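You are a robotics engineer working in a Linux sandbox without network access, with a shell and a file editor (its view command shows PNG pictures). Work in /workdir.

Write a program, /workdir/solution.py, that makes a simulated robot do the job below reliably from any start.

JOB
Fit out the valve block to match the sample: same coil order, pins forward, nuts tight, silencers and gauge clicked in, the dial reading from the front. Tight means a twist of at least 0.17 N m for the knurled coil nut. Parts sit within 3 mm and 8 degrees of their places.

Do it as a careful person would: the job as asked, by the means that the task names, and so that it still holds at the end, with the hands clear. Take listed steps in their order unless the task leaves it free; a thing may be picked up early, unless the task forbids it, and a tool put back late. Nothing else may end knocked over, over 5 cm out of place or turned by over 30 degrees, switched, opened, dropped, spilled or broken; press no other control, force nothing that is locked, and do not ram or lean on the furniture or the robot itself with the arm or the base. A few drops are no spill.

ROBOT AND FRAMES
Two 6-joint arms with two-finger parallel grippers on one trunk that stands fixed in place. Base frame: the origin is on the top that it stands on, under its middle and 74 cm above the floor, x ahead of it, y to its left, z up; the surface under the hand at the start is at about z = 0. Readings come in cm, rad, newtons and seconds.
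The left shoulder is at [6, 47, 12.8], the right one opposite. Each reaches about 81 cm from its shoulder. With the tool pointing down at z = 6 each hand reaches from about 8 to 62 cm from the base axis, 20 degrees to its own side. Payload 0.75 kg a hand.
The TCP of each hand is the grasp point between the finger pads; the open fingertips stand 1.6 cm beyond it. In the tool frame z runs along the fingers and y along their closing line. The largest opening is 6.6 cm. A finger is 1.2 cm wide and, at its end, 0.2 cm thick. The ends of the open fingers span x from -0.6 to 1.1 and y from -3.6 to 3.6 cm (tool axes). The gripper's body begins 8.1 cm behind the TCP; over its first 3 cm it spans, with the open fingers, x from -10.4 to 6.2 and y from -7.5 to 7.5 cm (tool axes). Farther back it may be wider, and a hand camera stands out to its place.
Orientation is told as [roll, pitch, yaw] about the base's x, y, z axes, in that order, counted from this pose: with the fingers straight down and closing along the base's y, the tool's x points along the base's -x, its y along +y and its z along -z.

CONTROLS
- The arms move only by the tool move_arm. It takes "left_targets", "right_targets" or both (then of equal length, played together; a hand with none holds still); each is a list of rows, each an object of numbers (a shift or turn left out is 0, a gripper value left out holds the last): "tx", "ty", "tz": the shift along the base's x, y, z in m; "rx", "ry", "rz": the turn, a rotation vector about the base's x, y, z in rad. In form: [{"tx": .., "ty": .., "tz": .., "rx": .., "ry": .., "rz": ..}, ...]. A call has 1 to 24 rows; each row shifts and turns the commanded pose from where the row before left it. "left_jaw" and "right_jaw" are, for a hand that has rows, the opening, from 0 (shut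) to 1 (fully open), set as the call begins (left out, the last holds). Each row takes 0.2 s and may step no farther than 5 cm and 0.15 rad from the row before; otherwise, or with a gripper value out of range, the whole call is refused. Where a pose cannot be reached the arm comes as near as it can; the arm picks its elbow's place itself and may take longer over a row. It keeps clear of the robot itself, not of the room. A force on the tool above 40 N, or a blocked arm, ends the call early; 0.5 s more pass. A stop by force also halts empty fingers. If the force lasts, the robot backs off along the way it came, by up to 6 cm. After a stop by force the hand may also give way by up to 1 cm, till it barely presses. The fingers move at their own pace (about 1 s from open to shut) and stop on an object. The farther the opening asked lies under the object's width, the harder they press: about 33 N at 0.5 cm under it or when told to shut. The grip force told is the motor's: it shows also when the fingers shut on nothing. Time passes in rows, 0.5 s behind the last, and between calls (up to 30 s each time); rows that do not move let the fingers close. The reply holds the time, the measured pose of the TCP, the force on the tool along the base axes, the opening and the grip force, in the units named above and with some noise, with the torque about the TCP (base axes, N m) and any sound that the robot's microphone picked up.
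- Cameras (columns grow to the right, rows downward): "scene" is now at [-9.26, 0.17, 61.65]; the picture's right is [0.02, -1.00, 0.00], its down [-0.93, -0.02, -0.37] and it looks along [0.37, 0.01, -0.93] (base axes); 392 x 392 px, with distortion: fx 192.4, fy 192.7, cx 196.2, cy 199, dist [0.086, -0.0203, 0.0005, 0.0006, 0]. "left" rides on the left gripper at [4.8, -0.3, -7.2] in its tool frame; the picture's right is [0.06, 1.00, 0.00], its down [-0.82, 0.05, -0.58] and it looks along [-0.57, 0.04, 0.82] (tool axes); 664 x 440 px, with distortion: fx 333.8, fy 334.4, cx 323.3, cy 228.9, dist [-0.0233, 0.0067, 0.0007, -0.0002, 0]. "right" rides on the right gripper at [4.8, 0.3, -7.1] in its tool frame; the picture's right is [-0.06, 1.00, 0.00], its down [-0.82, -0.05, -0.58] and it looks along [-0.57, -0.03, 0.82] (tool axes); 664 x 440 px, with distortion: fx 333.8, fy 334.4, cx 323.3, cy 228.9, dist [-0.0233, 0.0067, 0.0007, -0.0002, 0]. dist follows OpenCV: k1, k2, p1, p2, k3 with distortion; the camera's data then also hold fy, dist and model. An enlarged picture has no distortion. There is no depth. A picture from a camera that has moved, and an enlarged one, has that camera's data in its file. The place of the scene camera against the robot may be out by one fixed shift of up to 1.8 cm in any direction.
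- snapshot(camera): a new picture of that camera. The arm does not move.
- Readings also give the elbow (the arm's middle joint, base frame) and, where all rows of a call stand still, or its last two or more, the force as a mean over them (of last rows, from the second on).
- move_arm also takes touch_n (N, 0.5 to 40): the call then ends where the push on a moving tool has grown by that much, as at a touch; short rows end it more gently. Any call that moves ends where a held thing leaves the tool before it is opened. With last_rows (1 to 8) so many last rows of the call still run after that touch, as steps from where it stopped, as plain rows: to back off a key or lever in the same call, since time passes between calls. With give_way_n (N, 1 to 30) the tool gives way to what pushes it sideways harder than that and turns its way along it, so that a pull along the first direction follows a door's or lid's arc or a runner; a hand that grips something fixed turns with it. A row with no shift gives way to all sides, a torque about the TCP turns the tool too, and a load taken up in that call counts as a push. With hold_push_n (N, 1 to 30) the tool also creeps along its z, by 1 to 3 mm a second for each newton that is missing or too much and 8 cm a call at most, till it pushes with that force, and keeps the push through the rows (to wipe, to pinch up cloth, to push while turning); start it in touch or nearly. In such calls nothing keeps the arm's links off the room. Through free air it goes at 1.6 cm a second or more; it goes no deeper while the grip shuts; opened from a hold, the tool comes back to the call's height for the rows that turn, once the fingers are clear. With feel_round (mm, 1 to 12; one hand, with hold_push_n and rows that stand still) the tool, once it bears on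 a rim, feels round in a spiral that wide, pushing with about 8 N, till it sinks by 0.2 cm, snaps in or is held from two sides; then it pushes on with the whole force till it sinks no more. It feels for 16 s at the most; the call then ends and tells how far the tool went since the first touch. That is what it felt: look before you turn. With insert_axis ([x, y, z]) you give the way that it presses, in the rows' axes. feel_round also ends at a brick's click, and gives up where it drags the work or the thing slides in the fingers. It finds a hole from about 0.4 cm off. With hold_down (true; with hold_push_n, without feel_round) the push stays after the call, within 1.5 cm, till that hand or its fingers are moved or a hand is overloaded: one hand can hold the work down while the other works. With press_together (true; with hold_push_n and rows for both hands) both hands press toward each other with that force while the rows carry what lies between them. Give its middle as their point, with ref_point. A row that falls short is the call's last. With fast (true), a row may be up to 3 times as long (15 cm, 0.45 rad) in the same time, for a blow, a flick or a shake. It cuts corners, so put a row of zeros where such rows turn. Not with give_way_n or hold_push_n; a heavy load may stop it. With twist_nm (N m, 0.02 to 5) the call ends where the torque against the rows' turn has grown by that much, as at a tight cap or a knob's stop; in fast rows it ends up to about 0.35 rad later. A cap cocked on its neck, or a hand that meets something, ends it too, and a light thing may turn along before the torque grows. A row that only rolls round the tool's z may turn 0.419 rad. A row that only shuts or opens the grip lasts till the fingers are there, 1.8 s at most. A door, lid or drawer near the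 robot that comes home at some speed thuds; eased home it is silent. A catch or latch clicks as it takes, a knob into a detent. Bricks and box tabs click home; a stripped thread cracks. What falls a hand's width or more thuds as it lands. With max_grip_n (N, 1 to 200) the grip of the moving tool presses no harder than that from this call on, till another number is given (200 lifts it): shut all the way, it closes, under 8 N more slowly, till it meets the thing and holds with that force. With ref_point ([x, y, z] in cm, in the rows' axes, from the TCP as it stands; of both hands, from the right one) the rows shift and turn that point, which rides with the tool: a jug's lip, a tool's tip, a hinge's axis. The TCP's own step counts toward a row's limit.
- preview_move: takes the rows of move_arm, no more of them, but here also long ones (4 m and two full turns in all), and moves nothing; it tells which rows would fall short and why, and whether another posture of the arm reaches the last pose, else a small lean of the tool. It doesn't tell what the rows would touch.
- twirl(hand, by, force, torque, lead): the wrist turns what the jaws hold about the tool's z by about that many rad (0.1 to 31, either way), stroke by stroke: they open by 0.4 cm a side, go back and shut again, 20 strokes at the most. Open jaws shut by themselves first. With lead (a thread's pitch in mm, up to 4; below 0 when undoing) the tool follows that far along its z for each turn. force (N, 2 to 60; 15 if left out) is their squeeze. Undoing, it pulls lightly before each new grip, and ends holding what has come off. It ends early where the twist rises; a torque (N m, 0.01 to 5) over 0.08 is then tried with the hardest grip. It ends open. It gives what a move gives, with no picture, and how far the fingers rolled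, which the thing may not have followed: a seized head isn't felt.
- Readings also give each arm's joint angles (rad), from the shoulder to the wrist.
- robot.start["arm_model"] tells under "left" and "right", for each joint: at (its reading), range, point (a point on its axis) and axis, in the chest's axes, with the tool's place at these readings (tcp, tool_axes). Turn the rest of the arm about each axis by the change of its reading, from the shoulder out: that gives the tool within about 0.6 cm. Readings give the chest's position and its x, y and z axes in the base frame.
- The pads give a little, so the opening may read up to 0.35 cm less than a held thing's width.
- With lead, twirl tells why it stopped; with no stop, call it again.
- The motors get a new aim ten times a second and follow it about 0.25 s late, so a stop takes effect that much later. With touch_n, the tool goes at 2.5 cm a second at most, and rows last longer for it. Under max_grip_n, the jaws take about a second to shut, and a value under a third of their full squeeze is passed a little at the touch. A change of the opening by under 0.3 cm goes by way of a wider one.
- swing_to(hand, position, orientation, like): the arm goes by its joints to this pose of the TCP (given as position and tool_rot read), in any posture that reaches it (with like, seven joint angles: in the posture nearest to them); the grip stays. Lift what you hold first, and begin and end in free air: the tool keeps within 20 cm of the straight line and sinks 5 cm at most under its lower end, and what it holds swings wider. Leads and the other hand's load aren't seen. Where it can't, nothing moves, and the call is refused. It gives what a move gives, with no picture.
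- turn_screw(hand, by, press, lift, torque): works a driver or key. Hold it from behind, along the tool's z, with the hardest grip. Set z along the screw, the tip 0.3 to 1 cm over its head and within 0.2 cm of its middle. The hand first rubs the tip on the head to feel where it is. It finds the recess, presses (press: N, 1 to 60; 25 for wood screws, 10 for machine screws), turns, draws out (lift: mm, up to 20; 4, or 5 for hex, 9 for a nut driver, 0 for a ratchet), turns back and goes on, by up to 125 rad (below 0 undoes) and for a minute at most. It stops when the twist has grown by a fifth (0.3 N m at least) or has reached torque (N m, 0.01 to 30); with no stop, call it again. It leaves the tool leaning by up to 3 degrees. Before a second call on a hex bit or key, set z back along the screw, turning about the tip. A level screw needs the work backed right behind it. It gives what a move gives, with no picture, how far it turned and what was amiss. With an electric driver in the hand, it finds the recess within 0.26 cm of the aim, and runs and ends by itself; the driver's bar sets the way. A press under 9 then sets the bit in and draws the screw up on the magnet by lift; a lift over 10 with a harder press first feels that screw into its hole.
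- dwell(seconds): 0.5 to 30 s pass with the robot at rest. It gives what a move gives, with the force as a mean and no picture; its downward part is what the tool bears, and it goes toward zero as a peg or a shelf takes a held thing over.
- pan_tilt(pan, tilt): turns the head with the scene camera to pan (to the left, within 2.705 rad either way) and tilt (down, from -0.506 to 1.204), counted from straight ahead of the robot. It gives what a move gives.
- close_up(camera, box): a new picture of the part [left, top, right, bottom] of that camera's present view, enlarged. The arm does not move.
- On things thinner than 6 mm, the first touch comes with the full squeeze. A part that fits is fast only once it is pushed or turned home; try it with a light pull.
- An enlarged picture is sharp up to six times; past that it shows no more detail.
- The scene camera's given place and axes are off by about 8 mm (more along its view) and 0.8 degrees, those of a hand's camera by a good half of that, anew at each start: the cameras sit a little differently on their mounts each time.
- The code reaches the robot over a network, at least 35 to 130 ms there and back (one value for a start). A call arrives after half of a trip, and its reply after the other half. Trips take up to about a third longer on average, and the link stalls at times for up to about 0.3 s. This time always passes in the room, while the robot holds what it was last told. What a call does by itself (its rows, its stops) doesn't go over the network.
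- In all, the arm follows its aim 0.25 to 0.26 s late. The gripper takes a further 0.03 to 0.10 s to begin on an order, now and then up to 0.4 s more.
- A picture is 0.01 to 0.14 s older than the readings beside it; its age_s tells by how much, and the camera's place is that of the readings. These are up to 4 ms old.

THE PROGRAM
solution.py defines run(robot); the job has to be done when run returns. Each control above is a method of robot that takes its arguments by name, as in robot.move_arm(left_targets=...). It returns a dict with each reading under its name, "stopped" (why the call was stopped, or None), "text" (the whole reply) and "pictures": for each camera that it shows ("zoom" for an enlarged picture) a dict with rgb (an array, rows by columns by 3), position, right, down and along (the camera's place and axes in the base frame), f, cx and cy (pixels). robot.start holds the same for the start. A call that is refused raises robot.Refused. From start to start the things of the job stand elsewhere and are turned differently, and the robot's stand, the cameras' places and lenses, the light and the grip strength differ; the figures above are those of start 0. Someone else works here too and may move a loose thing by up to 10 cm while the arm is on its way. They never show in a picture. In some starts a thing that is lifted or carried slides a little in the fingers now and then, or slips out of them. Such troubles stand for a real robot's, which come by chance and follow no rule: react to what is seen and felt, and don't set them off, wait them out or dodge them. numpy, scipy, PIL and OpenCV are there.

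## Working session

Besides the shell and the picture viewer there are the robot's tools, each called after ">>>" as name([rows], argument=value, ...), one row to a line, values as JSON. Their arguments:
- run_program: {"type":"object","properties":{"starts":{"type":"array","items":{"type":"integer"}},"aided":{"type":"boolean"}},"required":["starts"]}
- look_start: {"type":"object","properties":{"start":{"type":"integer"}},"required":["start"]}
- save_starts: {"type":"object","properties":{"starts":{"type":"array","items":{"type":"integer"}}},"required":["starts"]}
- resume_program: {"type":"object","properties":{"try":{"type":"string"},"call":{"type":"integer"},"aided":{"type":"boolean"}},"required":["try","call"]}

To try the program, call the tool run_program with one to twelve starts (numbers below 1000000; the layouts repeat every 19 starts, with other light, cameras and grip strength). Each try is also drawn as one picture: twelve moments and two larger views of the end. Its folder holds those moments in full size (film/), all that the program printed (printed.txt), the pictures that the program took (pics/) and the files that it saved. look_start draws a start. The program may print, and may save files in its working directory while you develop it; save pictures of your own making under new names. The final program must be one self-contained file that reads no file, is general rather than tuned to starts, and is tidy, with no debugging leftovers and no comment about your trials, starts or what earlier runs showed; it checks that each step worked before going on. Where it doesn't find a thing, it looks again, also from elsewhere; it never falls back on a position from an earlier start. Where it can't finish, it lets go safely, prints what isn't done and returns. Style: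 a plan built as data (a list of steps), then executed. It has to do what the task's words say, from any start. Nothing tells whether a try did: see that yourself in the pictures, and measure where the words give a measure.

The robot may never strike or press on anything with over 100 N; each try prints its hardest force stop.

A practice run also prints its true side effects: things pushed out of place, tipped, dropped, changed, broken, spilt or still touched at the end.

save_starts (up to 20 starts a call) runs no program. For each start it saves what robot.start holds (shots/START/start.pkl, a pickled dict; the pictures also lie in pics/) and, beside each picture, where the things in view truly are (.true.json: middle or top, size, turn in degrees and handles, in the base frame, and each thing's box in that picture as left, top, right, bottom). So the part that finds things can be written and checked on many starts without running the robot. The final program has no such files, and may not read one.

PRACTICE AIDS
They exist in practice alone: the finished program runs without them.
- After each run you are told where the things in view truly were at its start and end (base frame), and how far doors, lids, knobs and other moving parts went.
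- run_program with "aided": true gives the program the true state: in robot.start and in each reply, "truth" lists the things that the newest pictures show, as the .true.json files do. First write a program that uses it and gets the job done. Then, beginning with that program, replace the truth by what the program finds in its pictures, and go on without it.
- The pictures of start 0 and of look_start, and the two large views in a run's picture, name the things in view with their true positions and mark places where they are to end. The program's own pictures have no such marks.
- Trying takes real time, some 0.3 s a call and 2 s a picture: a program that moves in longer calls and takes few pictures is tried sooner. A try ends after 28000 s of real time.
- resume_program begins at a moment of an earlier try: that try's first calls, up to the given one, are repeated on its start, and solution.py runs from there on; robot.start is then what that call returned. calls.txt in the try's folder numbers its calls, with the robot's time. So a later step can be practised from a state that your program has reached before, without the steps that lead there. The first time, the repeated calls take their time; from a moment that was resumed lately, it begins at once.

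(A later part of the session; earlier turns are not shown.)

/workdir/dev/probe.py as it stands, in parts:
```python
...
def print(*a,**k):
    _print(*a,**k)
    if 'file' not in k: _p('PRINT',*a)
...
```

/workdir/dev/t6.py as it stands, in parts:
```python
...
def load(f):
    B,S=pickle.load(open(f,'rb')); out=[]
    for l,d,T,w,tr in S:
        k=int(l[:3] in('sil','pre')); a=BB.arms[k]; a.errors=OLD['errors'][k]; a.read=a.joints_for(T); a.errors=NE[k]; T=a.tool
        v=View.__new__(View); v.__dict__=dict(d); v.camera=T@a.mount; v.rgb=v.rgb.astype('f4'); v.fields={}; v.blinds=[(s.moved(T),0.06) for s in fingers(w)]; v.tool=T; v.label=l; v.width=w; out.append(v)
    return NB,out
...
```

```bash
cd /workdir; cat src/f_*.py src/g_*.py src/h_*.py
```

```text
# ---------------------------------------------------------------------------- the bench

TRAVEL_HEIGHT, BACK_OFF, ROOM_BEHIND_BLOCK = 14.5, 3.0, 26.5
SURVEY_TILES = [(x, y) for x in (27, -2, 56) for y in (0, 29, -29)]
CALIBRATION_VIEWS = [(0, 0, 0), (0, 0.25, 0), (0.7, 0, 0.2), (1.5, 0, 0), (2.3, -0.15, 0), (3.1, 0, 0),
                     (-2.3, 0.15, 0), (-1.5, 0, 0), (-0.7, 0, -0.2), (0, -0.25, 0)]


class Bench:
    """The two arms, the head camera and where the block is."""

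    def __init__(self, robot):
        self.robot = robot
        self.arms = [Arm(robot, "left"), Arm(robot, "right")]
        self.block = None
        self.sightings = []
        self.head_shift = np.zeros(3)
        self.head = None

    @staticmethod
    def rise(arm):
        if arm.tool[2, 3] < TRAVEL_HEIGHT - 1:
            arm.withdraw(shift(z=TRAVEL_HEIGHT - arm.tool[2, 3]) @ arm.tool, 2.0)

    def park(self, arm):
        place = shift(*arm.chain.foot + (25, 0), 28) @ DOWN
        if norm(gap(arm.tool, place)[:3]) > 3:
            self.rise(arm)
            arm.travel(place)

    def make_way(self, arm):
        for other in self.arms:
            if other is not arm:
                self.park(other)
        self.rise(arm)

    def is_off_wall(self, tool):
        """Whether the gripper's body can turn there without nearing the wall behind the block."""
        return self.block is None or apply(inverse(self.block) @ tool, (0, 0, -10))[0] < ROOM_BEHIND_BLOCK

    def can_go(self, arm, *tools):
        if not all(self.is_off_wall(tool) and arm.reaches(tool) for tool in tools):
            return False
        self.make_way(arm)
        return arm.can_visit(*tools)

    def go(self, arm, tool):
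        """Takes a hand to a pose high above the bench, with the other one out of the way."""
        self.make_way(arm)
        arm.travel(tool)

    def head_view(self, x, y, half=18.0):
        """An enlarged view of a square of the bench with the head camera."""
        if self.head is None:
            self.robot.pan_tilt(pan=0.0, tilt=1.2)
            self.head = self.robot.snapshot(camera="scene")["pictures"]["scene"]
        whole = View(self.head)
        flat = (whole.project(box((x - half, x + half), (y - half, y + half), (0, 4)).corners) - whole.centre)
        square = (flat ** 2).sum(1, keepdims=True) / whole.focal ** 2
        pixels = whole.centre + flat * np.polyval([self.head["dist"][1], self.head["dist"][0], 1], square)
        frame = np.r_[pixels.min(0), pixels.max(0)].clip(0, np.tile(whole.size, 2)).round().astype(int)
        picture = self.robot.close_up(camera="scene", box=frame.tolist())["pictures"]["zoom"]
        return View(picture, shift(*self.head_shift) @ told_camera(picture))

    def overview(self):
        """Views of the whole bench with the head camera."""
        for arm in self.arms:
            self.park(arm)
        for x, y in SURVEY_TILES:
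            yield self.head_view(x, y)

    def other_views(self):
        """Views from high above with the hands' cameras, from the middle of the bench outward."""
        places = itertools.product((24, 10, 37, -4), (38, 19, 0, -19, -38))
        for x, y in sorted(places, key=lambda place: np.hypot(place[0] - 20, place[1])):
            for arm, yaw in itertools.product(self.arms, (0, np.pi)):
                camera = shift(x, y, 36) @ turn(z=yaw + np.pi / 2) @ DOWN
                tool = camera @ shift(y=4) @ turn(x=-0.25) @ inverse(arm.mount)
                if self.can_go(arm, tool):
                    self.go(arm, tool)
                    yield arm.look((x, y, 0), 16)
                    break

    def locate_block(self):
        for arm in self.arms:
            self.park(arm)
        for view in itertools.chain([self.head_view(20, 0)], self.overview(), self.other_views()):
            fit = find_block(view)
            if fit and fit.count > 100:
                place = view.meet_level(view.project(fit.pose[:3, 3]), BLOCK_HEIGHT)
                self.block = shift(*place) @ turn(z=heading(fit.pose))
                return
        raise Trouble("the valve block is not to be seen")

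    def align_head(self):
        """Learns from the block how the head camera's place is off."""
        for arm in self.arms:
            self.park(arm)
        fit = find_block(self.head_view(*self.block[:2, 3]))
        if fit and fit.count > 100:
            self.head_shift += self.block[:3, 3] - fit.pose[:3, 3]

    def calibrate(self, arm):
        """Looks at the block from all round, to learn how the arm's readings and camera are off."""
        aim = apply(self.block, (3.0, 0, 2.5))
        good = 0
        for yaw, pitch, roll in CALIBRATION_VIEWS:
            attitude = turn(z=yaw * np.sign(arm.chain.foot[1]) * -1) @ turn(roll, pitch, 0) @ DOWN
            target = shift(*aim - apply(attitude @ arm.mount, (0, -3.5, 18.0))) @ attitude
            if not self.can_go(arm, target):
                continue
            self.go(arm, target)
            view = arm.look(apply(self.block, np.vstack(BLOCK.marks)[:, :3]), 1.2 if good else 3.5)
            fit = find_block(view, self.block)
            if fit and fit.count > 80:
                good += 1
                self.sightings.append((arm, arm.read, view, fit))
                self.adjust()
        if good < 5:
            raise Trouble(f"the {arm.side} hand does not see the block well enough")

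    def adjust(self):
        """Finds the block's pose and the arms' errors that explain all sightings best."""
        noise = np.diag(np.square([0.012] * 3 + [0.0008] * 3))
        weights = [np.linalg.cholesky(np.linalg.inv(np.linalg.inv(fit.information + np.eye(6)) + noise)).T
                   for *_, fit in self.sightings]
        spread = np.tile([0.03] * 6 + [0.45] * 3 + [0.007] * 3 + [0.12] * 3 + [0.003] * 3, 2)

        def unpack(values):
            return shift(values[0], values[1], BLOCK_HEIGHT) @ turn(z=values[2]), values[3:].reshape(2, -1)

        def residuals(values):
            block, errors = unpack(values)
            found = [values[3:] / spread, (values[:2] - self.block[:2, 3]) / 2.0]
            for (arm, read, view, fit), weight in zip(self.sightings, weights):
                own = errors[self.arms.index(arm)]
                camera = arm.true_tool(read, own) @ arm.true_mount(own)
                miss = weight @ to_vector(inverse(fit.pose) @ view.camera @ inverse(camera) @ block)
                found.append(miss / (1 + (norm(miss) / 6) ** 2) ** 0.25)
            return np.concatenate(found)

        start = np.r_[self.block[:2, 3], heading(self.block), self.arms[0].errors, self.arms[1].errors]
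        result = least_squares(residuals, start, x_scale=np.r_[1, 1, 0.03, spread], max_nfev=12)
        self.block, errors = unpack(result.x)
        for arm, values in zip(self.arms, errors):
            arm.errors = values


# ---------------------------------------------------------------------------- what stands where

def backed(tool):
    return tool @ shift(z=-BACK_OFF)


def lifted(tool):
    return shift(z=max(TRAVEL_HEIGHT - tool[2, 3], 0)) @ tool


def raised(tool):
    """The tool drawn back along its fingers and lifted to the height for travel."""
    return lifted(backed(tool))


def strain(arm, tool, opening, obstacles, floor=0.0):
    """How awkward a pose of the tool is; infinite where it is out of reach or lacks room."""
    points = apply(tool, hand_at(opening).points)
    if tool[2, 2] > -0.5 or points[:, 2].min() < floor + 0.1:
        return np.inf
    room = hand_at(opening).room(tool, obstacles)
    joints = arm.posture(tool) if room > 0.1 else None
    if joints is None or not (arm.reaches(raised(tool)) and arm.reaches(lifted(tool))):
        return np.inf
    low = points[norm(points - tool[:3, 3]) > 6, 2].min()
    return (2 * max(1 - room, 0) + max(3 - low, 0) + 3 * norm(tool[:2, 2])
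            + 0.1 * joints[5] ** 2 + 2 * max(1.2 - joints[2], 0))


def easiest_first(tools, opening, obstacles):
    """Of these pairs of arm and pose, those that have room and are within reach."""
    rated = [(strain(arm, tool, opening, Shape(obstacles)), arm, tool) for arm, tool in tools]
    return [entry[1:] for entry in sorted(rated, key=lambda entry: entry[0]) if entry[0] < np.inf]


class Scene:
    """What is known about the things on the bench."""

    def __init__(self, bench):
        self.bench = bench
        self.kinds = [NUT, SILENCER, GAUGE]
        self.fixed = [POLE] + [ARM_BASE.moved(shift(*arm.chain.foot)) for arm in bench.arms]
        self.sample = []
        self.valves = []
        self.tubes = []
        self.boards = []
        self.fitted = []
        self.loose = []
        self.disturbed = set()

    def explore(self):
        """Finds the block, calibrates the arms and reads the sample. Gives its coils in their order."""
        bench = self.bench
        bench.locate_block()
        for arm in bench.arms:
            bench.calibrate(arm)
        bench.align_head()
        views = list(bench.overview())
        sample, colours = self.read_sample(views)
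        self.sample = [solid.moved(sample) for solid in SAMPLE_ROOM]
        self.tubes = [TUBE.moved(bench.block @ tube) for tube in TUBES]
        self.valves = [solid.moved(bench.block) for solid in BLOCK.solids]
        self.fixed += self.sample + self.tubes + self.valves + [BLOCK_BODY.moved(bench.block)]
        self.boards = [board for view in views for board in find_boards(view)]
        for arm in bench.arms:
            arm.hurdles = self.sample
        coils = [coil(colour) for colour in colours]
        self.kinds += coils
        self.survey(views)
        return coils

    def read_sample(self, views):
        """The sample's pose and the colours of its coils."""
        for batch in itertools.chain([views], ([view] for view in self.bench.other_views())):
            samples = [find_sample(seen, gauge) for view in batch for likeness, gauge in find_parts(view, GAUGE)
                       if likeness > 0.42 for seen in (view, self.bench.head_view(*gauge[:2, 3], 14))]
            best = max(samples, key=lambda entry: entry[0], default=[0])
            if best[0] > 0.54:
                return best[1:]
        raise Trouble("the sample is not to be seen")

    def survey(self, views, missing=None):
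        """Renews the list of loose parts where the views show the bench. A missing kind may lie anyhow."""
        found, kept = [], self.loose
        taken = [(solid, 0) for solid in self.sample + self.valves + self.tubes]
        taken += [(solid, 0.6) for solid in solids_of(self.fitted)]
        for view in views:
            kept = [thing for thing in kept if not view.holds(
                view.project(apply(thing.frame, thing.part.shape.corners)), 0.05 * view.size[1]).all()]
            for part in self.kinds:
                for likeness, frame in find_parts(view, part, tumbled=part is missing):
                    behind = view.meet_level(view.project(apply(frame, part.eye)), 0)[None]
                    hidden = any(solid.hides(view.camera[:3, 3], behind, margin)[0] for solid, margin in taken)
                    if likeness > (0.4 if part is missing else 0.48) and not hidden:
                        found.append(Thing(part, frame, likeness))
        self.loose = []
        for thing in sorted(found + kept, key=lambda thing: -thing.likeness):
            if all(overlap(thing, other) < 0.2 for other in self.loose):
                self.loose.append(thing)

    def find(self, part):
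        """The pose of such a part as a hand's camera sees it from close by."""
        for views in itertools.chain([None, self.bench.overview()], ([view] for view in self.bench.other_views())):
            if views:
                self.disturbed.add(part)
                self.survey(views, part)
            for guess in [thing for thing in self.loose if thing.part is part][:4]:
                self.loose = [thing for thing in self.loose if thing is not guess]
                frame = self.inspect(part, guess.frame)
                if frame is not None:
                    return frame
        raise Trouble(f"no {part.name} is to be found")

    def close_views(self, part, guess):
        """Views of a part's place from above, each from another side."""
        middle = apply(guess, part.eye)
        above = shift(*middle[:2], TRAVEL_HEIGHT + 1) @ turn(z=heading(guess) * part.has_front)
        tools = [(arm, above @ spin @ turn(y=lean) @ DOWN)
                 for arm in self.bench.arms for spin in SPINS[::2] for lean in (0, 0.3)]
        cameras = []
        for arm, tool in easiest_first(tools, 3.0, self.fixed):
            if all(apart(tool @ arm.mount, camera) > 6 for camera in cameras) and self.bench.can_go(arm, tool):
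                self.bench.go(arm, tool)
                view = arm.look(middle, 6.5)
                view.blinds += [(solid, 0.25) for solid in self.valves + solids_of(self.fitted)]
                view.blinds += [(solid, -0.5) for solid in self.sample]
                cameras.append(view.camera)
                yield view

    def inspect(self, part, guess):
        """The pose of such a part near the guess, or None. It is no longer listed as loose."""
        looks = self.close_views(part, guess)
        views = list(itertools.islice(looks, 1))
        if not views:
            return None
        score, frame = (0, guess) if part in self.disturbed else identify(views, part, guess, False)
        if score < 0.64 or not is_upright(frame):
            views += itertools.islice(looks, 1)
            score, frame = identify(views, part, guess, True)
        if score < 0.52:
            return None
        self.survey(views[-1:])
        self.loose = [thing for thing in self.loose if overlap(Thing(part, frame), thing) < 0.2]
        return frame


# ---------------------------------------------------------------------------- choosing a grasp

Move = namedtuple("Move", "arm grip grasp goal stage")
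TO_SEAT, TO_UPRIGHT, TO_HALFWAY, TO_ASIDE = range(4)
LEANS = [(0,), (0, 0.25, -0.25), (0.5, -0.5)]
STEEP_LEANS = [0] + [way * lean for lean in (0.3, 0.61, 0.7, 0.785, 0.87, 0.96) for way in (1, -1)]


def opening_for(grip, frame):
    return grip.width + (1.5 if is_upright(frame) else 0.8)


def grasps(part, frame, grips, leans):
    """Pairs of a grip and a pose of the tool, in the part's frame, that closes along a level line."""
    stands = abs(frame[2, 2]) > 0.97
    up = np.array([0, 0, np.sign(frame[2, 2])]) if stands else frame[2, :3]
    for grip, lean in itertools.product(grips, leans):
        if grip.line is None and stands:
            lines = [spin[:3, 1] for spin in SPINS]
        else:
            line = np.cross(up, (0, 0, 1)) if grip.line is None else np.array(grip.line)
            lines = [line, -line] if abs(up @ line) < 0.6 else []
        offsets = {(0.25, 0, max(grip.short, least)) for least in (0.6, 1.15, 1.4)}
        hand = hand_at(opening_for(grip, frame))
        for line, offset in itertools.product(lines, [(0, 0, grip.short)] if stands and not lean else offsets):
            side = np.cross(line, up)
            grasp = (from_axes([side, line, np.cross(side, line)], grip.middle) @ turn(y=lean) @ DOWN
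                     @ inverse(shift(*offset)))
            if hand.room(grasp, part.shape) > 0.1:
                yield grip, grasp


def grasp_batches(part, frame):
    """Lists of grasps for a part at that pose, the plainest first."""
    if is_upright(frame):
        choices = [(part.grips[:1], leans) for leans in LEANS[part.has_stem:]] + [(part.grips[1:], LEANS[1])]
    else:
        choices = [(part.grips, STEEP_LEANS)]
    return (list(grasps(part, frame, *choice)) for choice in choices)


class Planner:
    """Chooses the next move of a part toward its seat, shunning poses like those tried before.

    Where no hand can bring the part there in one go, it is set down on the way: upright, or else
    halfway over, or else as it lies but with more room around it.
    """

    def __init__(self, scene, part, seat, tried):
        self.scene, self.bench, self.part, self.seat, self.tried = scene, scene.bench, part, seat, tried
        self.obstacles = Shape(scene.fixed + solids_of(scene.fitted + scene.loose))
        self.ratings = {}

    @staticmethod
    def key(frame):
        return tuple(frame[:3].round(2).flat)

    def rate(self, arm, tool, opening, floor=0.0):
        key = arm.side, self.key(tool), opening, round(floor, 1)
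        if key not in self.ratings:
            points = apply(tool, hand_at(opening).points)
            cramp = max((0.2 - board.distance(points).min() for board in self.scene.boards), default=0)
            repeats = sum(3 * (tool[:3, 1] @ old[:3, 1]) ** 2 + tool[:3, 0] @ old[:3, 0]
                          for old in self.tried if apart(tool, old) < 2)
            self.ratings[key] = strain(arm, tool, opening, self.obstacles, floor) + 8 * max(cramp, 0) + repeats
        return self.ratings[key]

    def targets(self, frame, stage):
        """Lists of poses for the part at that stage: on the block, else where it is now."""
        part, block = self.part, self.bench.block
        if stage == TO_SEAT:
            return [[self.seat] if part.has_front else [self.seat @ spin for spin in SPINS]]
        rest = part.resting(pose(frame[:3, :3]) if stage == TO_ASIDE else part.lies[stage == TO_HALFWAY])
        places = [[block @ ledge for ledge in LEDGES], [shift(*apply(frame, part.middle)[:2], part.lowest(frame))]]
        if part.has_stem and stage == TO_UPRIGHT:
            places = [[block @ seat for seat in PORT_SEATS]]
        others = self.scene.fitted + self.scene.loose
        return [[goal for goal in (place @ spin @ rest for place in batch for spin in SPINS[::2])
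                 if all(overlap(Thing(part, goal), other) == 0 for other in others)] for batch in places]

    def moves(self, frame, batch, goals, stage):
        """The ways in which one hand can take the part to one of the goals, each with its strain."""
        part = self.part
        floor = part.lowest(frame) + PORT_DEPTH * (part.has_stem and is_upright(frame))
        for arm, (grip, grasp) in itertools.product(self.bench.arms, batch):
            tool, opening = frame @ grasp, opening_for(grip, frame)
            taking = self.rate(arm, tool, opening, floor) + norm(grasp[:3, 3] - grip.middle)
            taking += 8 * abs((grasp @ arm.mount)[2, 2]) * (not is_upright(frame)) + (grip is not part.grips[0])
            rolled = turn(z=-np.arctan2(grasp[1, 2], grasp[0, 2]) * (part.is_round and stage == TO_HALFWAY))
            for goal in goals if taking < np.inf else ():
                putting = self.rate(arm, goal @ rolled @ grasp, opening)
                if putting < np.inf:
                    yield taking + putting, Move(arm, grip, grasp, goal @ rolled, stage)

    def leads_on(self, move):
        """Whether the part gets a stage further from where this move leaves it."""
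        return move.stage == TO_SEAT or any(
            any(self.moves(move.goal, batch, goals, move.stage - 1))
            for batch in grasp_batches(self.part, move.goal) for goals in self.targets(move.goal, move.stage - 1))

    def choose(self, frame, batch, goals, stage):
        """The easiest move that is of use and that the arm can make without meeting the robot."""
        barred = set()
        for _, move in sorted(self.moves(frame, batch, goals, stage), key=lambda entry: entry[0]):
            arm, start, end = move.arm, frame @ move.grasp, move.goal @ move.grasp
            keys = [self.key(move.goal[:, 2:]) if self.part.is_round else self.key(move.goal),
                    (arm.side, self.key(start)), (arm.side, self.key(end))]
            if len(barred) > 30 or barred.intersection(keys):
                continue
            taking = [raised(start), backed(start), start, lifted(start)]
            if not self.leads_on(move):
                barred.add(keys[0])
            elif self.bench.can_go(arm, *taking, lifted(end), end, backed(end), raised(end)):
                return move
            else:
                barred.add(keys[1 + self.bench.can_go(arm, *taking)])
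        return None

    def next_move(self, frame):
        first = TO_SEAT if is_upright(frame) or self.part is SILENCER else TO_UPRIGHT
        for stage in range(first, 1 + (TO_UPRIGHT if is_upright(frame) else TO_ASIDE)):
            for goals in self.targets(frame, stage):
                for batch in grasp_batches(self.part, frame):
                    move = self.choose(frame, batch, goals, stage)
                    if move:
                        return move
        raise Trouble(f"neither hand can take the {self.part.name} to its place")
```

```bash
cd /workdir; cat src/i_*.py; cat dev/probe.py; cat dev/t32.py dev/t30.py
```

```text
# ---------------------------------------------------------------------------- the job

Step = namedtuple("Step", "name action part seat after")
Load = namedtuple("Load", "arm part grip held origin")
NUT_OPENING, MOST_TURNS, TIGHT = 4.2, 11, 0.27
SEATED, STARTED = 0.22, 1.05
FEEL_AROUND = [(0, 0), (0, 0), (0.13, 0), (-0.13, 0), (0, 0.13), (0, -0.13),
               (0.16, 0.16), (-0.16, -0.16), (0.16, -0.16), (-0.16, 0.16)]


def is_home(frame, seat, play):
    """Whether a part stands straight at its seat, no more than the play above it."""
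    return apart(frame, seat) < 0.25 and -0.25 < frame[2, 3] - seat[2, 3] < play and frame[2, 2] > 0.997


def faces_front(part, frame, seat):
    return not part.has_front or abs(wrap(heading(frame) - heading(seat))) < np.radians(5.5)


class Job:
    """Carries the parts to the block and fastens them."""

    def __init__(self, robot):
        self.bench = Bench(robot)
        self.scene = Scene(self.bench)
        self.troubles = (Trouble, robot.Refused)
        self.load = None
        self.tried = []
        self.at_seat = False

    # ------------------------------------------------------------------------ looking

    @staticmethod
    def sight(arm, part, guess):
        """The pose of a part that should be near the guess; None if it is not."""
        score, frame = match([arm.look(apply(guess, part.shape.corners), 0.8)], part, guess, 0.8)
        return frame if score > 0.45 and norm(gap(guess, frame)[3:]) < 0.4 else None

    def sight_load(self, view):
        """Finds out how the part lies in the fingers now."""
        arm, part, grip, held, origin = self.load
        pivot = shift(*apply(held, grip.middle))

        def fit(angle, swing):
            guess = arm.tool @ pivot @ turn(y=angle) @ inverse(pivot) @ held
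            return match([view], part, guess, 0.8, (0.5, 0.1, 0.5, 0.01, swing, 0.01), arm.tool, is_upright(origin))

        steady = fit(0, 0.004)
        swung = max((fit(angle, 0.16) for angle in (0, 0.2, -0.2, 0.4, -0.4)), key=lambda entry: entry[0])
        score, frame = swung if swung[0] > steady[0] + 0.1 else steady
        if score < 0.35:
            raise Trouble(f"the {part.name} is not to be seen in the fingers")
        self.load = self.load._replace(held=inverse(arm.tool) @ frame)

    def confirm(self, arm, step, play):
        """Checks that the part sits right, from where the hand is and else from above."""
        part, seat = step.part, self.bench.block @ step.seat
        for look in (functools.partial(self.sight, arm), self.scene.inspect):
            frame = look(part, shift(z=(play - SEATED) / 2) @ seat)
            if frame is not None and is_home(frame, seat, play) and faces_front(part, frame, seat):
                return
        raise Trouble(f"the {part.name} does not sit right")

    # ------------------------------------------------------------------------ carrying

    def close_on(self, part, frame, move):
        """Brings the fingers round the part, looking on the way, and shuts them."""
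        arm = move.arm
        self.bench.go(arm, raised(frame @ move.grasp))
        arm.grip(opening_for(move.grip, frame))
        for back in (BACK_OFF, 1.0, 0.0):
            target = frame @ move.grasp @ shift(z=-back)
            arm.glide(target)
            if norm(gap(arm.tool, target)[:3]) > 0.8:
                raise Trouble(f"something is in the way to the {part.name}")
            frame = self.sight(arm, part, frame)
            if frame is None:
                raise Trouble(f"the {part.name} is no longer where it was")
        arm.settle(frame @ move.grasp, within=0.07, leeway=0.15)
        arm.grip(0)
        if abs(arm.width + 0.1 - move.grip.width) > 0.3:
            raise Trouble(f"the fingers did not close on the {part.name}")
        held = inverse(arm.tool) @ frame
        self.load = Load(arm, part, move.grip, shift(y=-apply(held, move.grip.middle)[1]) @ held, frame)

    def holds(self):
        return self.load is not None and self.load.arm.width > self.load.grip.width - 0.6

    def entry(self, goal):
        """How far above the goal the held part meets its hole or its tube."""
        if self.load.part.has_stem:
            return PORT_DEPTH * is_upright(goal)
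        place = inverse(self.bench.block) @ goal
        return max(TUBE_TOP - place[2, 3], 0) * any(apart(place, tube) < 1 for tube in TUBES)

    def aim(self, goal):
        """Holds the part over the goal and looks at both. Gives the goal as the hand sees it."""
        arm, part, held, entry = self.load.arm, self.load.part, self.load.held, self.entry(goal)
        arm.glide(shift(z=entry + (4.0 if part is GAUGE else 2.2)) @ goal @ inverse(held))
        if not self.holds():
            raise Trouble(f"the {part.name} slipped out of the fingers")
        view = arm.look(np.vstack([apply(arm.tool @ held, part.shape.corners), apply(goal, circle(4, entry))]), 0.8)
        self.sight_load(view)
        hiding = solids_of(self.scene.fitted + [Thing(part, arm.tool @ self.load.held)])
        view.blinds += [(solid, 0.15) for solid in hiding]
        fit = Fit(BLOCK, [view], self.bench.block, [0.15] * 3 + [0.004] * 3, 0.25)
        return fit.pose @ inverse(self.bench.block) @ goal if fit.support > 0.7 and fit.count > 15 else goal

    def put(self, goal):
        """Lowers the part until it has entered its hole or tube. Gives the tool's pose for the goal."""
        arm, entry = self.load.arm, self.entry(goal)
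        self.bench.go(arm, lifted(shift(z=entry + 2.2) @ goal @ inverse(self.load.held)))
        for offset in FEEL_AROUND:
            seated = self.aim(goal) @ inverse(self.load.held)
            seated = shift(*(turn(z=heading(seated))[:2, :2] @ offset)) @ seated
            arm.glide(shift(z=entry + 0.45) @ seated, 0.6)
            if entry < 0.5:
                return seated
            arm.settle(shift(z=entry + 0.45) @ seated, self.load.held[:3, 3])
            for depth in (0.8, 1.1):
                arm.glide(shift(z=entry - depth) @ seated, 0.3, free=False)
                if gap(seated, arm.tool)[2] < entry - min(0.45, 0.22 * entry):
                    return seated
                if arm.force[2] > 9:
                    break
        raise Trouble(f"the {self.load.part.name} does not go into its place")

    def set_down(self, goal):
        """Puts the part at the goal and lets go once it rests. A stem is left loose in its hole."""
        arm, seated = self.load.arm, self.put(goal)
        for depth in () if self.load.part.has_stem and is_upright(goal) else (0.1, 0.4):
            arm.glide(shift(z=-depth) @ seated, 0.5, free=False)
            if gap(seated, arm.tool)[2] < 0.1 or arm.force[2] > 8:
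                break
        self.let_go(arm)

    def let_go(self, arm):
        self.load = None
        arm.grip(arm.opening)
        if arm.tool[2, 3] < TRAVEL_HEIGHT - 1:
            with contextlib.suppress(Stopped):
                arm.withdraw(backed(arm.tool), 0.8)
            self.bench.rise(arm)

    def fetch(self, step, play):
        """Takes a part so that it can go to its seat, and gives that move; None if it is there already."""
        part, seat = step.part, self.bench.block @ step.seat
        frame = self.scene.inspect(part, shift(z=0.5) @ seat) if self.at_seat else None
        if frame is not None and is_home(frame, seat, play):
            if faces_front(part, frame, seat):
                return None
            if part is GAUGE:
                return self.turn_gauge(step, frame)
        self.at_seat = False
        frame = self.scene.find(part) if frame is None else frame
        for _ in range(5):
            move = Planner(self.scene, part, seat, self.tried).next_move(frame)
            self.tried += [frame @ move.grasp, move.goal @ move.grasp]
            self.close_on(part, frame, move)
            move.arm.withdraw(shift(z=2.5) @ move.arm.tool, 0.6)
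            if move.stage == TO_SEAT:
                self.at_seat = True
                return move
            self.set_down(move.goal)
            self.tried.pop()
            frame = self.scene.inspect(part, move.goal)
            if frame is None:
                break
        raise Trouble(f"the {part.name} does not get to its place")

    def recover(self):
        """Sets down what is held, gets the hands clear and forgets where the loose parts were."""
        if self.holds():
            try:
                self.set_down(self.load.origin)
            except self.troubles as trouble:
                print(f"While putting a part back: {trouble}")
        if self.holds():
            arm, self.load = self.load.arm, None
            with contextlib.suppress(Stopped):
                arm.glide(shift(z=2 - arm.tool[2, 3]) @ arm.tool, 0.3, free=False, touch_n=14)
        self.scene.loose = []
        for arm in self.bench.arms:
            self.let_go(arm)

    # ------------------------------------------------------------------------ the steps

    def slide_on(self, step):
        move = self.fetch(step, SEATED)
        if move:
            self.set_down(move.goal)
            self.confirm(move.arm, step, SEATED)

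    def screw_on(self, step):
        move = self.fetch(step, STARTED)
        if move:
            self.put(move.goal)
            self.let_go(move.arm)
            self.confirm(move.arm, step, STARTED)
        self.confirm(self.tighten(self.bench.block @ step.seat), step, SEATED)

    @staticmethod
    def free_roll(arm):
        """The readings between which the last joint can turn where the tool is."""
        free = []
        for end in (-2.8, 2.8):
            for angle in np.linspace(end, arm.read[5], 8):
                if arm.can_follow([np.linspace(arm.read, np.r_[arm.read[:5], angle], 20)]):
                    break
            free.append(angle)
        return free

    def tighten(self, seat):
        """Runs the nut down stroke by stroke and twists it tight. Gives the arm that did it."""
        grip = NUT.grips[0]
        axis = shift(*seat[:3, 3]) @ shift(z=grip.middle[2] + grip.short + 0.15)
        tools = [(arm, axis @ spin @ DOWN) for arm in self.bench.arms for spin in SPINS]
        for arm, tool in easiest_first(tools, NUT_OPENING, self.scene.fixed):
            if self.bench.can_go(arm, raised(tool), tool):
                break
        else:
            raise Trouble("neither hand reaches the nut")
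        self.bench.go(arm, raised(tool))
        arm.grip(NUT_OPENING)
        arm.glide(tool, 0.8)
        clockwise = int(np.sign(arm.chain.axes[5] @ arm.chain.tool[:3, 2]))
        first, last = self.free_roll(arm)[::clockwise]

        def take_hold(force):
            arm.roll(first)
            arm.settle(axis @ turn(z=heading(arm.tool @ DOWN)) @ DOWN, within=0.06, leeway=0.22)
            arm.grip(0, force)
            if abs(arm.width + 0.07 - grip.width) > 0.2:
                raise Trouble("the fingers did not close on the nut")

        for _ in range(int(MOST_TURNS * 2 * np.pi / max(abs(last - first), 1.0))):
            take_hold(15)
            try:
                arm.roll(last, 0.3, twist_nm=0.09)
                resists = arm.twist > 0.13
            except Stopped:
                resists = True
            arm.grip(NUT_OPENING)
            if resists:
                take_hold(28)
                for _ in range(8):
                    arm.roll(arm.command[5] + 0.07 * clockwise)
                    if arm.twist >= TIGHT:
                        self.let_go(arm)
                        return arm
                arm.grip(NUT_OPENING)
        raise Trouble("the nut does not get tight")

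    def click_in(self, step):
        move = self.fetch(step, SEATED)
        if not move:
            return
        arm = move.arm
        arm.heard = ""
        seated = self.put(move.goal)
        for depth in np.arange(0, 1.6, 0.25):
            if "snap" in arm.heard or arm.force[2] > 22:
                break
            arm.glide(shift(z=-depth) @ seated, 0.3, free=False)
        self.let_go(arm)
        if "snap" not in arm.heard.split("pop")[-1]:
            raise Trouble(f"the {step.part.name} has not clicked in")
        self.confirm(arm, step, SEATED)

    def turn_gauge(self, step, frame):
        """Turns the gauge in its port until the dial reads from the front."""
        seat = self.bench.block @ step.seat
        batch = list(grasps(GAUGE, frame, GAUGE.grips, LEANS[0]))
        move = Planner(self.scene, GAUGE, seat, []).choose(frame, batch, [seat], TO_SEAT)
        if not move:
            raise Trouble("neither hand can turn the gauge")
        self.close_on(GAUGE, frame, move)
        held, self.load = self.load.held, None
        move.arm.roll(move.arm.joints_for(seat @ inverse(held))[5], 0.15)
        self.let_go(move.arm)
        self.confirm(move.arm, step, SEATED)

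    def perform(self, step):
        """Tries a step until it has worked, a few times at most."""
        self.tried, self.at_seat = [], False
        for attempt in range(6):
            try:
                if attempt:
                    self.recover()
                step.action(self, step)
                self.scene.fitted.append(Thing(step.part, self.bench.block @ step.seat))
                return True
            except self.troubles as trouble:
                print(f"{step.name}: {trouble}")
        self.stand_down()
        return False

    def stand_down(self):
        """Lets go of everything and parks the hands."""
        try:
            self.recover()
            for arm in self.bench.arms:
                self.bench.park(arm)
        except self.troubles as trouble:
            print(f"While getting the hands clear: {trouble}")


def make_plan(coils):
    sides = ("left", "middle", "right")
    plan = [Step(f"{side} coil on", Job.slide_on, part, seat, None)
            for side, part, seat in zip(sides, coils, COIL_SEATS)]
    plan += [Step(f"{side} nut tight", Job.screw_on, NUT, seat, f"{side} coil on")
             for side, seat in zip(sides, NUT_SEATS)]
    return plan + [Step("left silencer in", Job.click_in, SILENCER, PORT_SEATS[0], None),
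                   Step("right silencer in", Job.click_in, SILENCER, PORT_SEATS[2], None),
                   Step("gauge in", Job.click_in, GAUGE, PORT_SEATS[1], None)]


def run(robot):
    job = Job(robot)
    undone = []
    try:
        plan = make_plan(job.scene.explore())
    except job.troubles as trouble:
        plan, undone = [], [f"the whole job, as {trouble}"]
    for step in plan:
        if step.after in undone or not job.perform(step):
            undone.append(step.name)
    job.stand_down()
    print("Not done: " + ", ".join(undone) if undone else "Done.")


# development wrapper: logs calls, prints traces; appended after the sources
import pickle,traceback,sys,time
np.set_printoptions(precision=2,suppress=True,linewidth=200)
def _strip(r):
    r=dict(r)
    if not r.get('pictures'): r.pop('truth',None)
    if 'pictures' in r: r['pictures']={c:{k:v for k,v in p.items() if k!='rgb'} for c,p in r['pictures'].items()}
    return r
_SKIP=('stops so far','left_','right_','chest','clock','head pan','truth','left joints','right joints')
_out=open('trace.txt','w') if '_QUIET' not in globals() else sys.stdout
def _p(*a): print(len(_L.log),*a,file=_out,flush=True)
class _Logged:
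    def __init__(s,robot): s._r=robot; s.start=robot.start; s.Refused=robot.Refused; s.log=[]
    def __getattr__(s,name):
        f=getattr(s._r,name)
        def call(**k):
            try: r=f(**k)
            except s.Refused as e: _p('   REFUSED',name,e); raise
            s.log.append((name,k,_strip(r)))
            if name not in('close_up','snapshot','preview_move'):
                x=[l[:170] for l in r['text'].split('\n') if not l.startswith(_SKIP) and l.strip()]
                if x: _p('   TEXT',name,x)
            return r
        return call
_D=np.array([1,1,1,57.3,57.3,57.3])
def _short(x):
    if isinstance(x,np.ndarray) and x.shape==(4,4): return ' '.join(str(to_vector(x if x[2,2]>-0.5 else x@DOWN)*_D).split())
    if isinstance(x,Part): return x.name
    if isinstance(x,Arm): return x.side
    if isinstance(x,Step): return x.name
    if isinstance(x,Grip): return 'w%.2f'%x.width
    if isinstance(x,(tuple,list)): return '('+', '.join(map(_short,x))+')'
    if isinstance(x,float): return '%.2f'%x
    if isinstance(x,(View,Job,Bench,Scene)): return ''
    if isinstance(x,np.ndarray): return ' '.join(str(x).split())
    return str(x)
def _wrap(cls,name,before=False):
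    f=cls.__dict__[name]; static=isinstance(f,staticmethod); f=getattr(cls,name)
    def g(*a,**k):
        if before: _p(name,_short(a[1:]),'cpu %.0f'%time.process_time())
        try: r=f(*a,**k)
        except Trouble as t: _p(' ',name,'TROUBLE',t); raise
        if not before: _p(' ',name,_short(a[1:3]),'->',_short(r))
        return r
    setattr(cls,name,staticmethod(g) if static else g)
for _n in ('sight','free_roll'): _wrap(Job,_n)
_wrap(Scene,'inspect'); _wrap(Planner,'next_move')
_wrap(Job,'perform',True); _wrap(Job,'recover',True)
_match=match; _M=[]
def match(*a,**k):
    r=_match(*a,**k); _M.append(r); return r
_id=identify
def identify(v,p,g,t):
    r=_id(v,p,g,t); _p('    identify',p.name,len(v),t,'%.2f'%r[0],_short(r[1]),'up',_short(r[1][2,:3])); return r
_si=Job.sight
def _sight(arm,part,guess):
    _M.clear(); r=_si(arm,part,guess); _p('      score %.2f'%_M[0][0]); return r
Job.sight=staticmethod(_sight)
_sl=Job.sight_load
def _sight_load(s,view):
    old=s.load.held; _M.clear()
    try: _sl(s,view)
    finally: _p('    load',s.load.part.name,'like %.2f swung %.2f'%(_M[0][0],max(m[0] for m in _M[1:])),'held',_short(DOWN@s.load.held),'change',_short(gap(old,s.load.held)*_D))
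Job.sight_load=_sight_load
_aim=Job.aim
def _a(s,goal):
    r=_aim(s,goal); _p('    aim',_short(gap(goal,r)*_D)); return r
Job.aim=_a
_cf=Job.confirm
def _c(s,arm,step,h):
    _M.clear()
    try: _cf(s,arm,step,h)
    finally:
        if _M: _p('    confirm %.2f'%_M[0][0],_short(gap(s.bench.block@step.seat,_M[0][1])*_D))
Job.confirm=_c
_gl=Arm.glide
def _g(s,target,pace=1.0,free=True,**k):
    _gl(s,target,pace,free,**k)
    if not free: _p('      push to z %.2f off'%target[2,3],_short(gap(target,s.tool)[:3]),'F',_short(s.force),'w',s.width)
Arm.glide=_g
_rl=Arm.roll
def _r(s,angle,*a,**k):
    try: _rl(s,angle,*a,**k)
    finally:
        if s.width<2.5: _p('      roll %.2f tw'%s.read[5],s.twist,'at',_short(s.tool[:3,3]))
Arm.roll=_r
_print=print
def print(*a,**k):
    _print(*a,**k)
    if 'file' not in k: _p('PRINT',*a)
_survey=Scene.survey
def _sv(s,v,m=None):
    _survey(s,v,m); _p('  survey',' '.join('%s%.0f(%.0f,%.0f%s)'%(p.name[:3],100*l,f[0,3],f[1,3],'' if f[2,2]>.9 else ' L') for p,f,l in s.loose))
Scene.survey=_sv
_prep=Scene.explore; _state={}
def _pr(s):
    r=_prep(s); _state.update(block=s.bench.block,errors=[a.errors for a in s.bench.arms],k=len(_L.log),head_shift=s.bench.head_shift,tones=[c.tone for c in r],sample=[x.corners for x in s.sample],boards=[x.corners for x in s.boards]); _p('boards',[_short(np.r_[x.corners.min(0)[:2],x.corners.max(0)[:2]]) for x in s.boards]); _p('block',_short(s.bench.block),len(s.bench.sightings)); return r
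Scene.explore=_pr
_run=run
def run(robot):
    global _L
    _L=_Logged(robot); t0=time.time()
    try: _run(_L)
    except Exception: traceback.print_exc(file=sys.stdout)
    print('calls',len(_L.log),'real %.0f cpu %.0f'%(time.time()-t0,time.process_time()))
    pickle.dump(dict(start=_strip(robot.start),log=_L.log,state=_state),open('log.pkl','wb'))
# find_block from uncalibrated camera poses on the recorded calibration views
import sys,time; sys.path.insert(0,'dev')
from data import *
for run in sys.argv[1:]:
    R,b,st=bench_of(run); out=[]; t0=time.time()
    for a in b.arms: a.errors=np.zeros(18)
    for n in range(1,st['k']):
        name,k,r=R.log[n-1]
        if name in('move_arm','swing_to'):
            for a in b.arms:
                if a.side+'_targets' in k or k.get('hand')==a.side: a.note(r)
        if name=='close_up' and k['camera']!='scene':
            a=b.arms[k['camera']=='right']; v=View(R.at(n)['pictures']['zoom'],a.tool@a.mount); v.blinds=[(s.moved(a.tool),0.06) for s in hand_at(a.width).fingers]
            f=find_block(v,b.block); out.append(a.side[0]+('%.0f'%(100*f.support) if f else '--'))
    print(run,' '.join(out),'%.0fs'%(time.time()-t0),flush=True)
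# replay calibration, print residuals
import sys,pickle; sys.path.insert(0,'dev')
from lib import *; from replay import Replay,Diverged
for run in sys.argv[1:]:
    R=Replay('runs/'+run); b=Bench(R)
    try:
        b.locate_block(); print(run,'first',to_vector(b.block))
        for arm in b.arms: b.calibrate(arm)
    except Diverged as d: print('diverged',d)
    for arm,read,view,fit in b.sightings:
        cam=arm.true_tool(read,arm.errors)@arm.mount
        m=to_vector(inverse(fit.pose)@view.camera@inverse(cam)@b.block)
        print(arm.side,read.round(2),'sup %.2f n %d'%(fit.support,fit.count),(m*[1,1,1,57.3,57.3,57.3]).round(2))
    for a in b.arms: print(a.errors.round(3))
    print(to_vector(b.block))
```

```bash
cd /workdir; ls runs | tail -20; cat dev/t31.py dev/lib.py dev/data.py dev/replay.py; cat dev/sub.py; nproc
```

```text
021_start0
021_start12
021_start15
021_start16
021_start17
021_start18
021_start4
021_start7
022_start19
022_start20
022_start21
022_start22
022_start23
022_start24
022_start25
022_start26
022_start27
022_start28
022_start34
022_start35
import sys,pickle; sys.path.insert(0,'dev')
from lib import *; from replay import Replay,Diverged; from mont import mont
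R=Replay('runs/'+sys.argv[1]); b=Bench(R); rec=[]
import lib
_fb=lib.find_block
def fb(view,guess=None):
    f=_fb(view,guess); rec.append((view,guess,f,R.k)); return f
lib.find_block=fb
b.locate_block()
for arm in b.arms: b.calibrate(arm)
pickle.dump([(v,g,k) for v,g,f,k in rec],open('/tmp/rec.pkl','wb'))
ims=[];lab=[]
for v,g,f,k in rec[11:]:
    ims.append(draw(v,[(BLOCK,f.pose)] if f else [(BLOCK,g)],scale=1)); lab.append('%d %s'%(k,'%.2f'%f.support if f else None))
    print(k,v.size,None if f is None else (gap(g,f.pose)*[1,1,1,57,57,57]).round(1))
mont(ims,3,'v/a.png',0.6,lab)
import glob,os
exec(''.join(open(f).read() for f in sorted(glob.glob('/workdir/src/[a-z]_*.py'))))
np.set_printoptions(precision=3,suppress=True,linewidth=200)
def undist(p):
    if 'dist' not in p: return p
    K=np.array([[p['f'],0,p['cx']],[0,p['fy'],p['cy']],[0,0,1.]]);N=K.copy();N[1,1]=p['f']
    mx,my=cv2.initUndistortRectifyMap(K,np.array(p['dist'],float),None,N,p['rgb'].shape[1::-1],cv2.CV_32FC1)
    q={k:v for k,v in p.items() if k not in('dist','fy')}; q['rgb']=cv2.remap(p['rgb'],mx,my,cv2.INTER_CUBIC); return q
def draw(view,items,crop=None,scale=1,size=None):
    """items: (shape,pose)"""
    im=view.rgb.clip(0,255).astype(np.uint8)[...,::-1]
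    o=np.zeros(2)
    if crop is not None:
        c=view.project(crop[0]); r=crop[1]*view.scale(crop[0]); scale=(size or 300)/(2*r); o=c-r
        im=cv2.warpAffine(im,np.array([[scale,0,-o[0]*scale],[0,scale,-o[1]*scale]]),(size or 300,)*2,flags=cv2.INTER_CUBIC)
    else: im=cv2.warpAffine(im,np.array([[scale,0,0],[0,scale,0.]]),tuple((view.size*scale).astype(int)),flags=cv2.INTER_CUBIC)
    im=im.copy()
    for sh,T in items:
        rows=sh.edges(T,view)
        if not len(rows): continue
        n,t,g=find_edges(view,T,rows,2.0); uv=view.project(apply(T,rows[:,:3]))
        for u,tt,gg in zip(uv,t,g):
            ok=gg and norm(u-tt)<1.2
            cv2.circle(im,tuple(np.int32(np.round((u-o)*scale*16))),20,(0,255,255) if ok else (255,0,255),-1,cv2.LINE_AA,4)
    return im
# per run: a list of hand-camera pictures with the calibrated camera pose and the truth
import sys,pickle,os; sys.path.insert(0,'dev')
from lib import *; from replay import *; from mont import mont
def bench_of(run):
    R=Replay('runs/'+run); b=Bench(R); st=pickle.load(open(f'runs/{run}/log.pkl','rb'))['state']
    b.block=st['block']; b.head_shift=st['head_shift']
    for a,e in zip(b.arms,st['errors']): a.errors=e
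    return R,b,st
def build(run):
    R,b,st=bench_of(run); out=[]
    for n in range(1,len(R.log)+1):
        name,k,r=R.log[n-1]
        if name in('move_arm','swing_to'):
            for a in b.arms:
                if a.side+'_targets' in k or k.get('hand')==a.side: a.note(r)
        if name=='close_up' and k['camera']!='scene':
            a=b.arms[k['camera']=='right']
            out.append(dict(run=run,n=n,file=R.files[n],pic=r['pictures']['zoom'],tool=a.tool,camera=a.tool@a.mount,width=a.width,truth=r.get('truth'),side=a.side,block=b.block,tones=st['tones']))
    pickle.dump(out,open(f'runs/{run}/shots.pkl','wb'))
def shots(run):
    if not os.path.exists(f'runs/{run}/shots.pkl'): build(run)
    return pickle.load(open(f'runs/{run}/shots.pkl','rb'))
def shot(run,n): return [s for s in shots(run) if s['n']<=n][-1]
def view_of(s):
    v=View(dict(s['pic'],rgb=cv2.imread(s['file'])[...,::-1].copy()),s['camera'])
    v.blinds=[(solid.moved(s['tool']),0.06) for solid in hand_at(s["width"]).fingers]
    return v
if __name__=='__main__':
    for run in sys.argv[1:]: build(run)
import pickle,glob,cv2,os
class Diverged(BaseException): pass
class Replay:
    class Refused(Exception): pass
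    def __init__(s,folder):
        d=pickle.load(open(folder+'/log.pkl','rb')); s.folder=folder; s.start=d['start']; s.log=d['log']; s.k=0; s.truth=s.start.get('truth')
        for c,p in s.start['pictures'].items(): p['rgb']=cv2.imread(f'{folder}/pics/000_{c}.png')[...,::-1].copy()
        files=sorted((f for f in glob.glob(folder+'/pics/*.png') if '/000_' not in f),key=lambda f:int(os.path.basename(f).split('_')[0]))
        s.files=dict(zip([i+1 for i,l in enumerate(s.log) if l[2].get('pictures')],files))
    def at(s,n):
        r=dict(s.log[n-1][2])
        if r.get('pictures'): r['pictures']={c:dict(p,rgb=cv2.imread(s.files[n])[...,::-1].copy()) for c,p in r['pictures'].items()}
        return r
    def __getattr__(s,name):
        def call(**k):
            if s.k>=len(s.log) or s.log[s.k][0]!=name: raise Diverged(s.k,name)
            s.k+=1; r=s.at(s.k); s.truth=r.get('truth') or s.truth
            return r
        return call
def sub(f,a,b,n=1):
    s=open(f).read(); assert s.count(a)>=1,(f,a)
    if n==1: assert s.count(a)==1,(f,a,s.count(a))
    open(f,'w').write(s.replace(a,b))
A,B,C,D,E,F,G,H,J=['/workdir/src/'+n+'.py' for n in 'a_geometry b_vision c_shapes d_finding e_arm f_bench g_scene h_planner i_job'.split()]
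2
```

```bash
cd /workdir; python - <<'E'
import pickle,glob,sys
sys.path.insert(0,'dev')
import numpy as np
np.set_printoptions(precision=2,suppress=True)
for d in sorted(glob.glob('runs/02*')):
    try:L=pickle.load(open(d+'/log.pkl','rb'))
    except Exception as e: continue
    st=L['state']
    if not st: continue
    b=st['block']; cams=[k['camera'] for n,k,r in L['log'][:st['k']] if n=='close_up' and k['camera']!='scene']
    print(d,b[:2,3],np.degrees(np.arctan2(b[1,0],b[0,0])).round(),cams.count('left'),cams.count('right'),[e[:6].round(3) for e in st['errors']])
E
```

```text
runs/020_start15 [26.69 -3.15] 0.0 6 10 [array([-0.02, -0.01, -0.  ,  0.06,  0.02, -0.02]), array([ 0.01,  0.  ,  0.  , -0.02,  0.  ,  0.02])]
runs/020_start17 [21.85 -3.15] -1.0 9 10 [array([ 0.02, -0.  ,  0.  , -0.02, -0.03, -0.03]), array([-0.01, -0.01,  0.  ,  0.01,  0.03, -0.04])]
runs/020_start18 [12.1  -2.92] 0.0 9 10 [array([ 0.01,  0.  ,  0.  , -0.03, -0.01, -0.01]), array([ 0.01, -0.  ,  0.  , -0.01, -0.02, -0.02])]
runs/020_start3 [12.49  7.02] 1.0 10 8 [array([-0.04,  0.  ,  0.01,  0.07, -0.01, -0.05]), array([ 0.01, -0.  ,  0.  ,  0.02, -0.08,  0.04])]
runs/021_start0 [21.7  -3.24] -0.0 10 10 [array([ 0.01, -0.  , -0.  ,  0.01, -0.02, -0.04]), array([-0.01, -0.  ,  0.01, -0.01,  0.01,  0.04])]
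runs/021_start12 [12.09  2.06] -0.0 10 9 [array([ 0.02,  0.01, -0.01, -0.06, -0.02, -0.02]), array([ 0.  , -0.01,  0.01, -0.01, -0.01, -0.05])]
runs/021_start15 [26.86 -3.22] 0.0 6 10 [array([-0.02, -0.01, -0.01,  0.06,  0.02, -0.03]), array([ 0.01,  0.  ,  0.  , -0.02,  0.  ,  0.02])]
runs/021_start16 [17.85  2.86] 180.0 10 8 [array([-0.01, -0.  ,  0.  ,  0.04,  0.02,  0.03]), array([-0.  ,  0.  , -0.  , -0.  ,  0.02, -0.05])]
runs/021_start17 [21.82 -3.17] -1.0 9 10 [array([ 0.02,  0.  , -0.  , -0.02, -0.03, -0.03]), array([-0.01, -0.01,  0.  ,  0.01,  0.02, -0.04])]
runs/021_start18 [11.98 -2.93] 0.0 9 10 [array([ 0.01,  0.  ,  0.  , -0.03, -0.01, -0.01]), array([ 0.01, -0.  ,  0.01, -0.01, -0.02, -0.02])]
runs/021_start4 [27.01  1.87] -1.0 10 7 [array([ 0.02,  0.01, -0.01, -0.04, -0.02, -0.02]), array([-0.01,  0.  ,  0.  , -0.01,  0.02, -0.04])]
runs/021_start7 [11.84  1.88] -0.0 10 9 [array([ 0.01, -0.01,  0.01, -0.02, -0.02, -0.  ]), array([ 0.01,  0.01,  0.  , -0.05,  0.01,  0.01])]
runs/022_start19 [21.71 -3.22] -0.0 10 10 [array([ 0.01,  0.  , -0.  ,  0.01, -0.02, -0.03]), array([-0.01, -0.  ,  0.01, -0.01,  0.01,  0.05])]
runs/022_start20 [21.16  2.33] 1.0 10 9 [array([ 0.01, -0.  , -0.01, -0.06,  0.07, -0.06]), array([-0.01, -0.01,  0.01,  0.06,  0.01,  0.04])]
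runs/022_start21 [26.92  1.83] -1.0 9 6 [array([ 0.02,  0.  ,  0.01, -0.03, -0.04,  0.07]), array([-0.01,  0.  , -0.  , -0.01,  0.02, -0.04])]
runs/022_start22 [12.59  7.  ] 1.0 10 8 [array([-0.04,  0.  ,  0.01,  0.07, -0.01, -0.06]), array([ 0.01, -0.  ,  0.  ,  0.03, -0.08,  0.04])]
runs/022_start23 [27.08  1.8 ] -1.0 10 7 [array([ 0.02,  0.01, -0.01, -0.04, -0.02, -0.02]), array([-0.01, -0.  ,  0.  , -0.01,  0.02, -0.04])]
runs/022_start24 [27.27  1.93] -0.0 10 6 [array([ 0.02,  0.  , -0.  , -0.03, -0.03,  0.01]), array([-0.  , -0.  ,  0.01,  0.  , -0.02, -0.02])]
runs/022_start25 [16.88  2.16] -0.0 10 9 [array([ 0.01, -0.01, -0.  , -0.02,  0.01,  0.02]), array([-0.01, -0.01,  0.  ,  0.04,  0.  ,  0.02])]
runs/022_start26 [11.89  1.89] -0.0 10 9 [array([ 0.01, -0.01,  0.01, -0.02, -0.02,  0.  ]), array([ 0.01,  0.  ,  0.01, -0.04,  0.01,  0.01])]
runs/022_start27 [16.71  1.79] -0.0 10 9 [array([-0.01, -0.  ,  0.01,  0.04, -0.01,  0.03]), array([ 0.01,  0.  ,  0.01, -0.03,  0.01, -0.01])]
runs/022_start28 [15.8   6.98] -3.0 10 6 [array([ 0.06, -0.  , -0.  , -0.05, -0.04,  0.01]), array([ 0.04,  0.01, -0.02, -0.01, -0.03,  0.09])]
runs/022_start34 [26.71 -3.17] 0.0 8 10 [array([-0.02, -0.01, -0.01,  0.06,  0.03, -0.02]), array([ 0.01,  0.01,  0.  , -0.02, -0.  ,  0.01])]
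runs/022_start35 [17.72  2.88] -180.0 10 9 [array([-0.01, -0.  , -0.  ,  0.04,  0.02,  0.03]), array([ 0.  ,  0.  , -0.  , -0.  ,  0.02, -0.05])]
```

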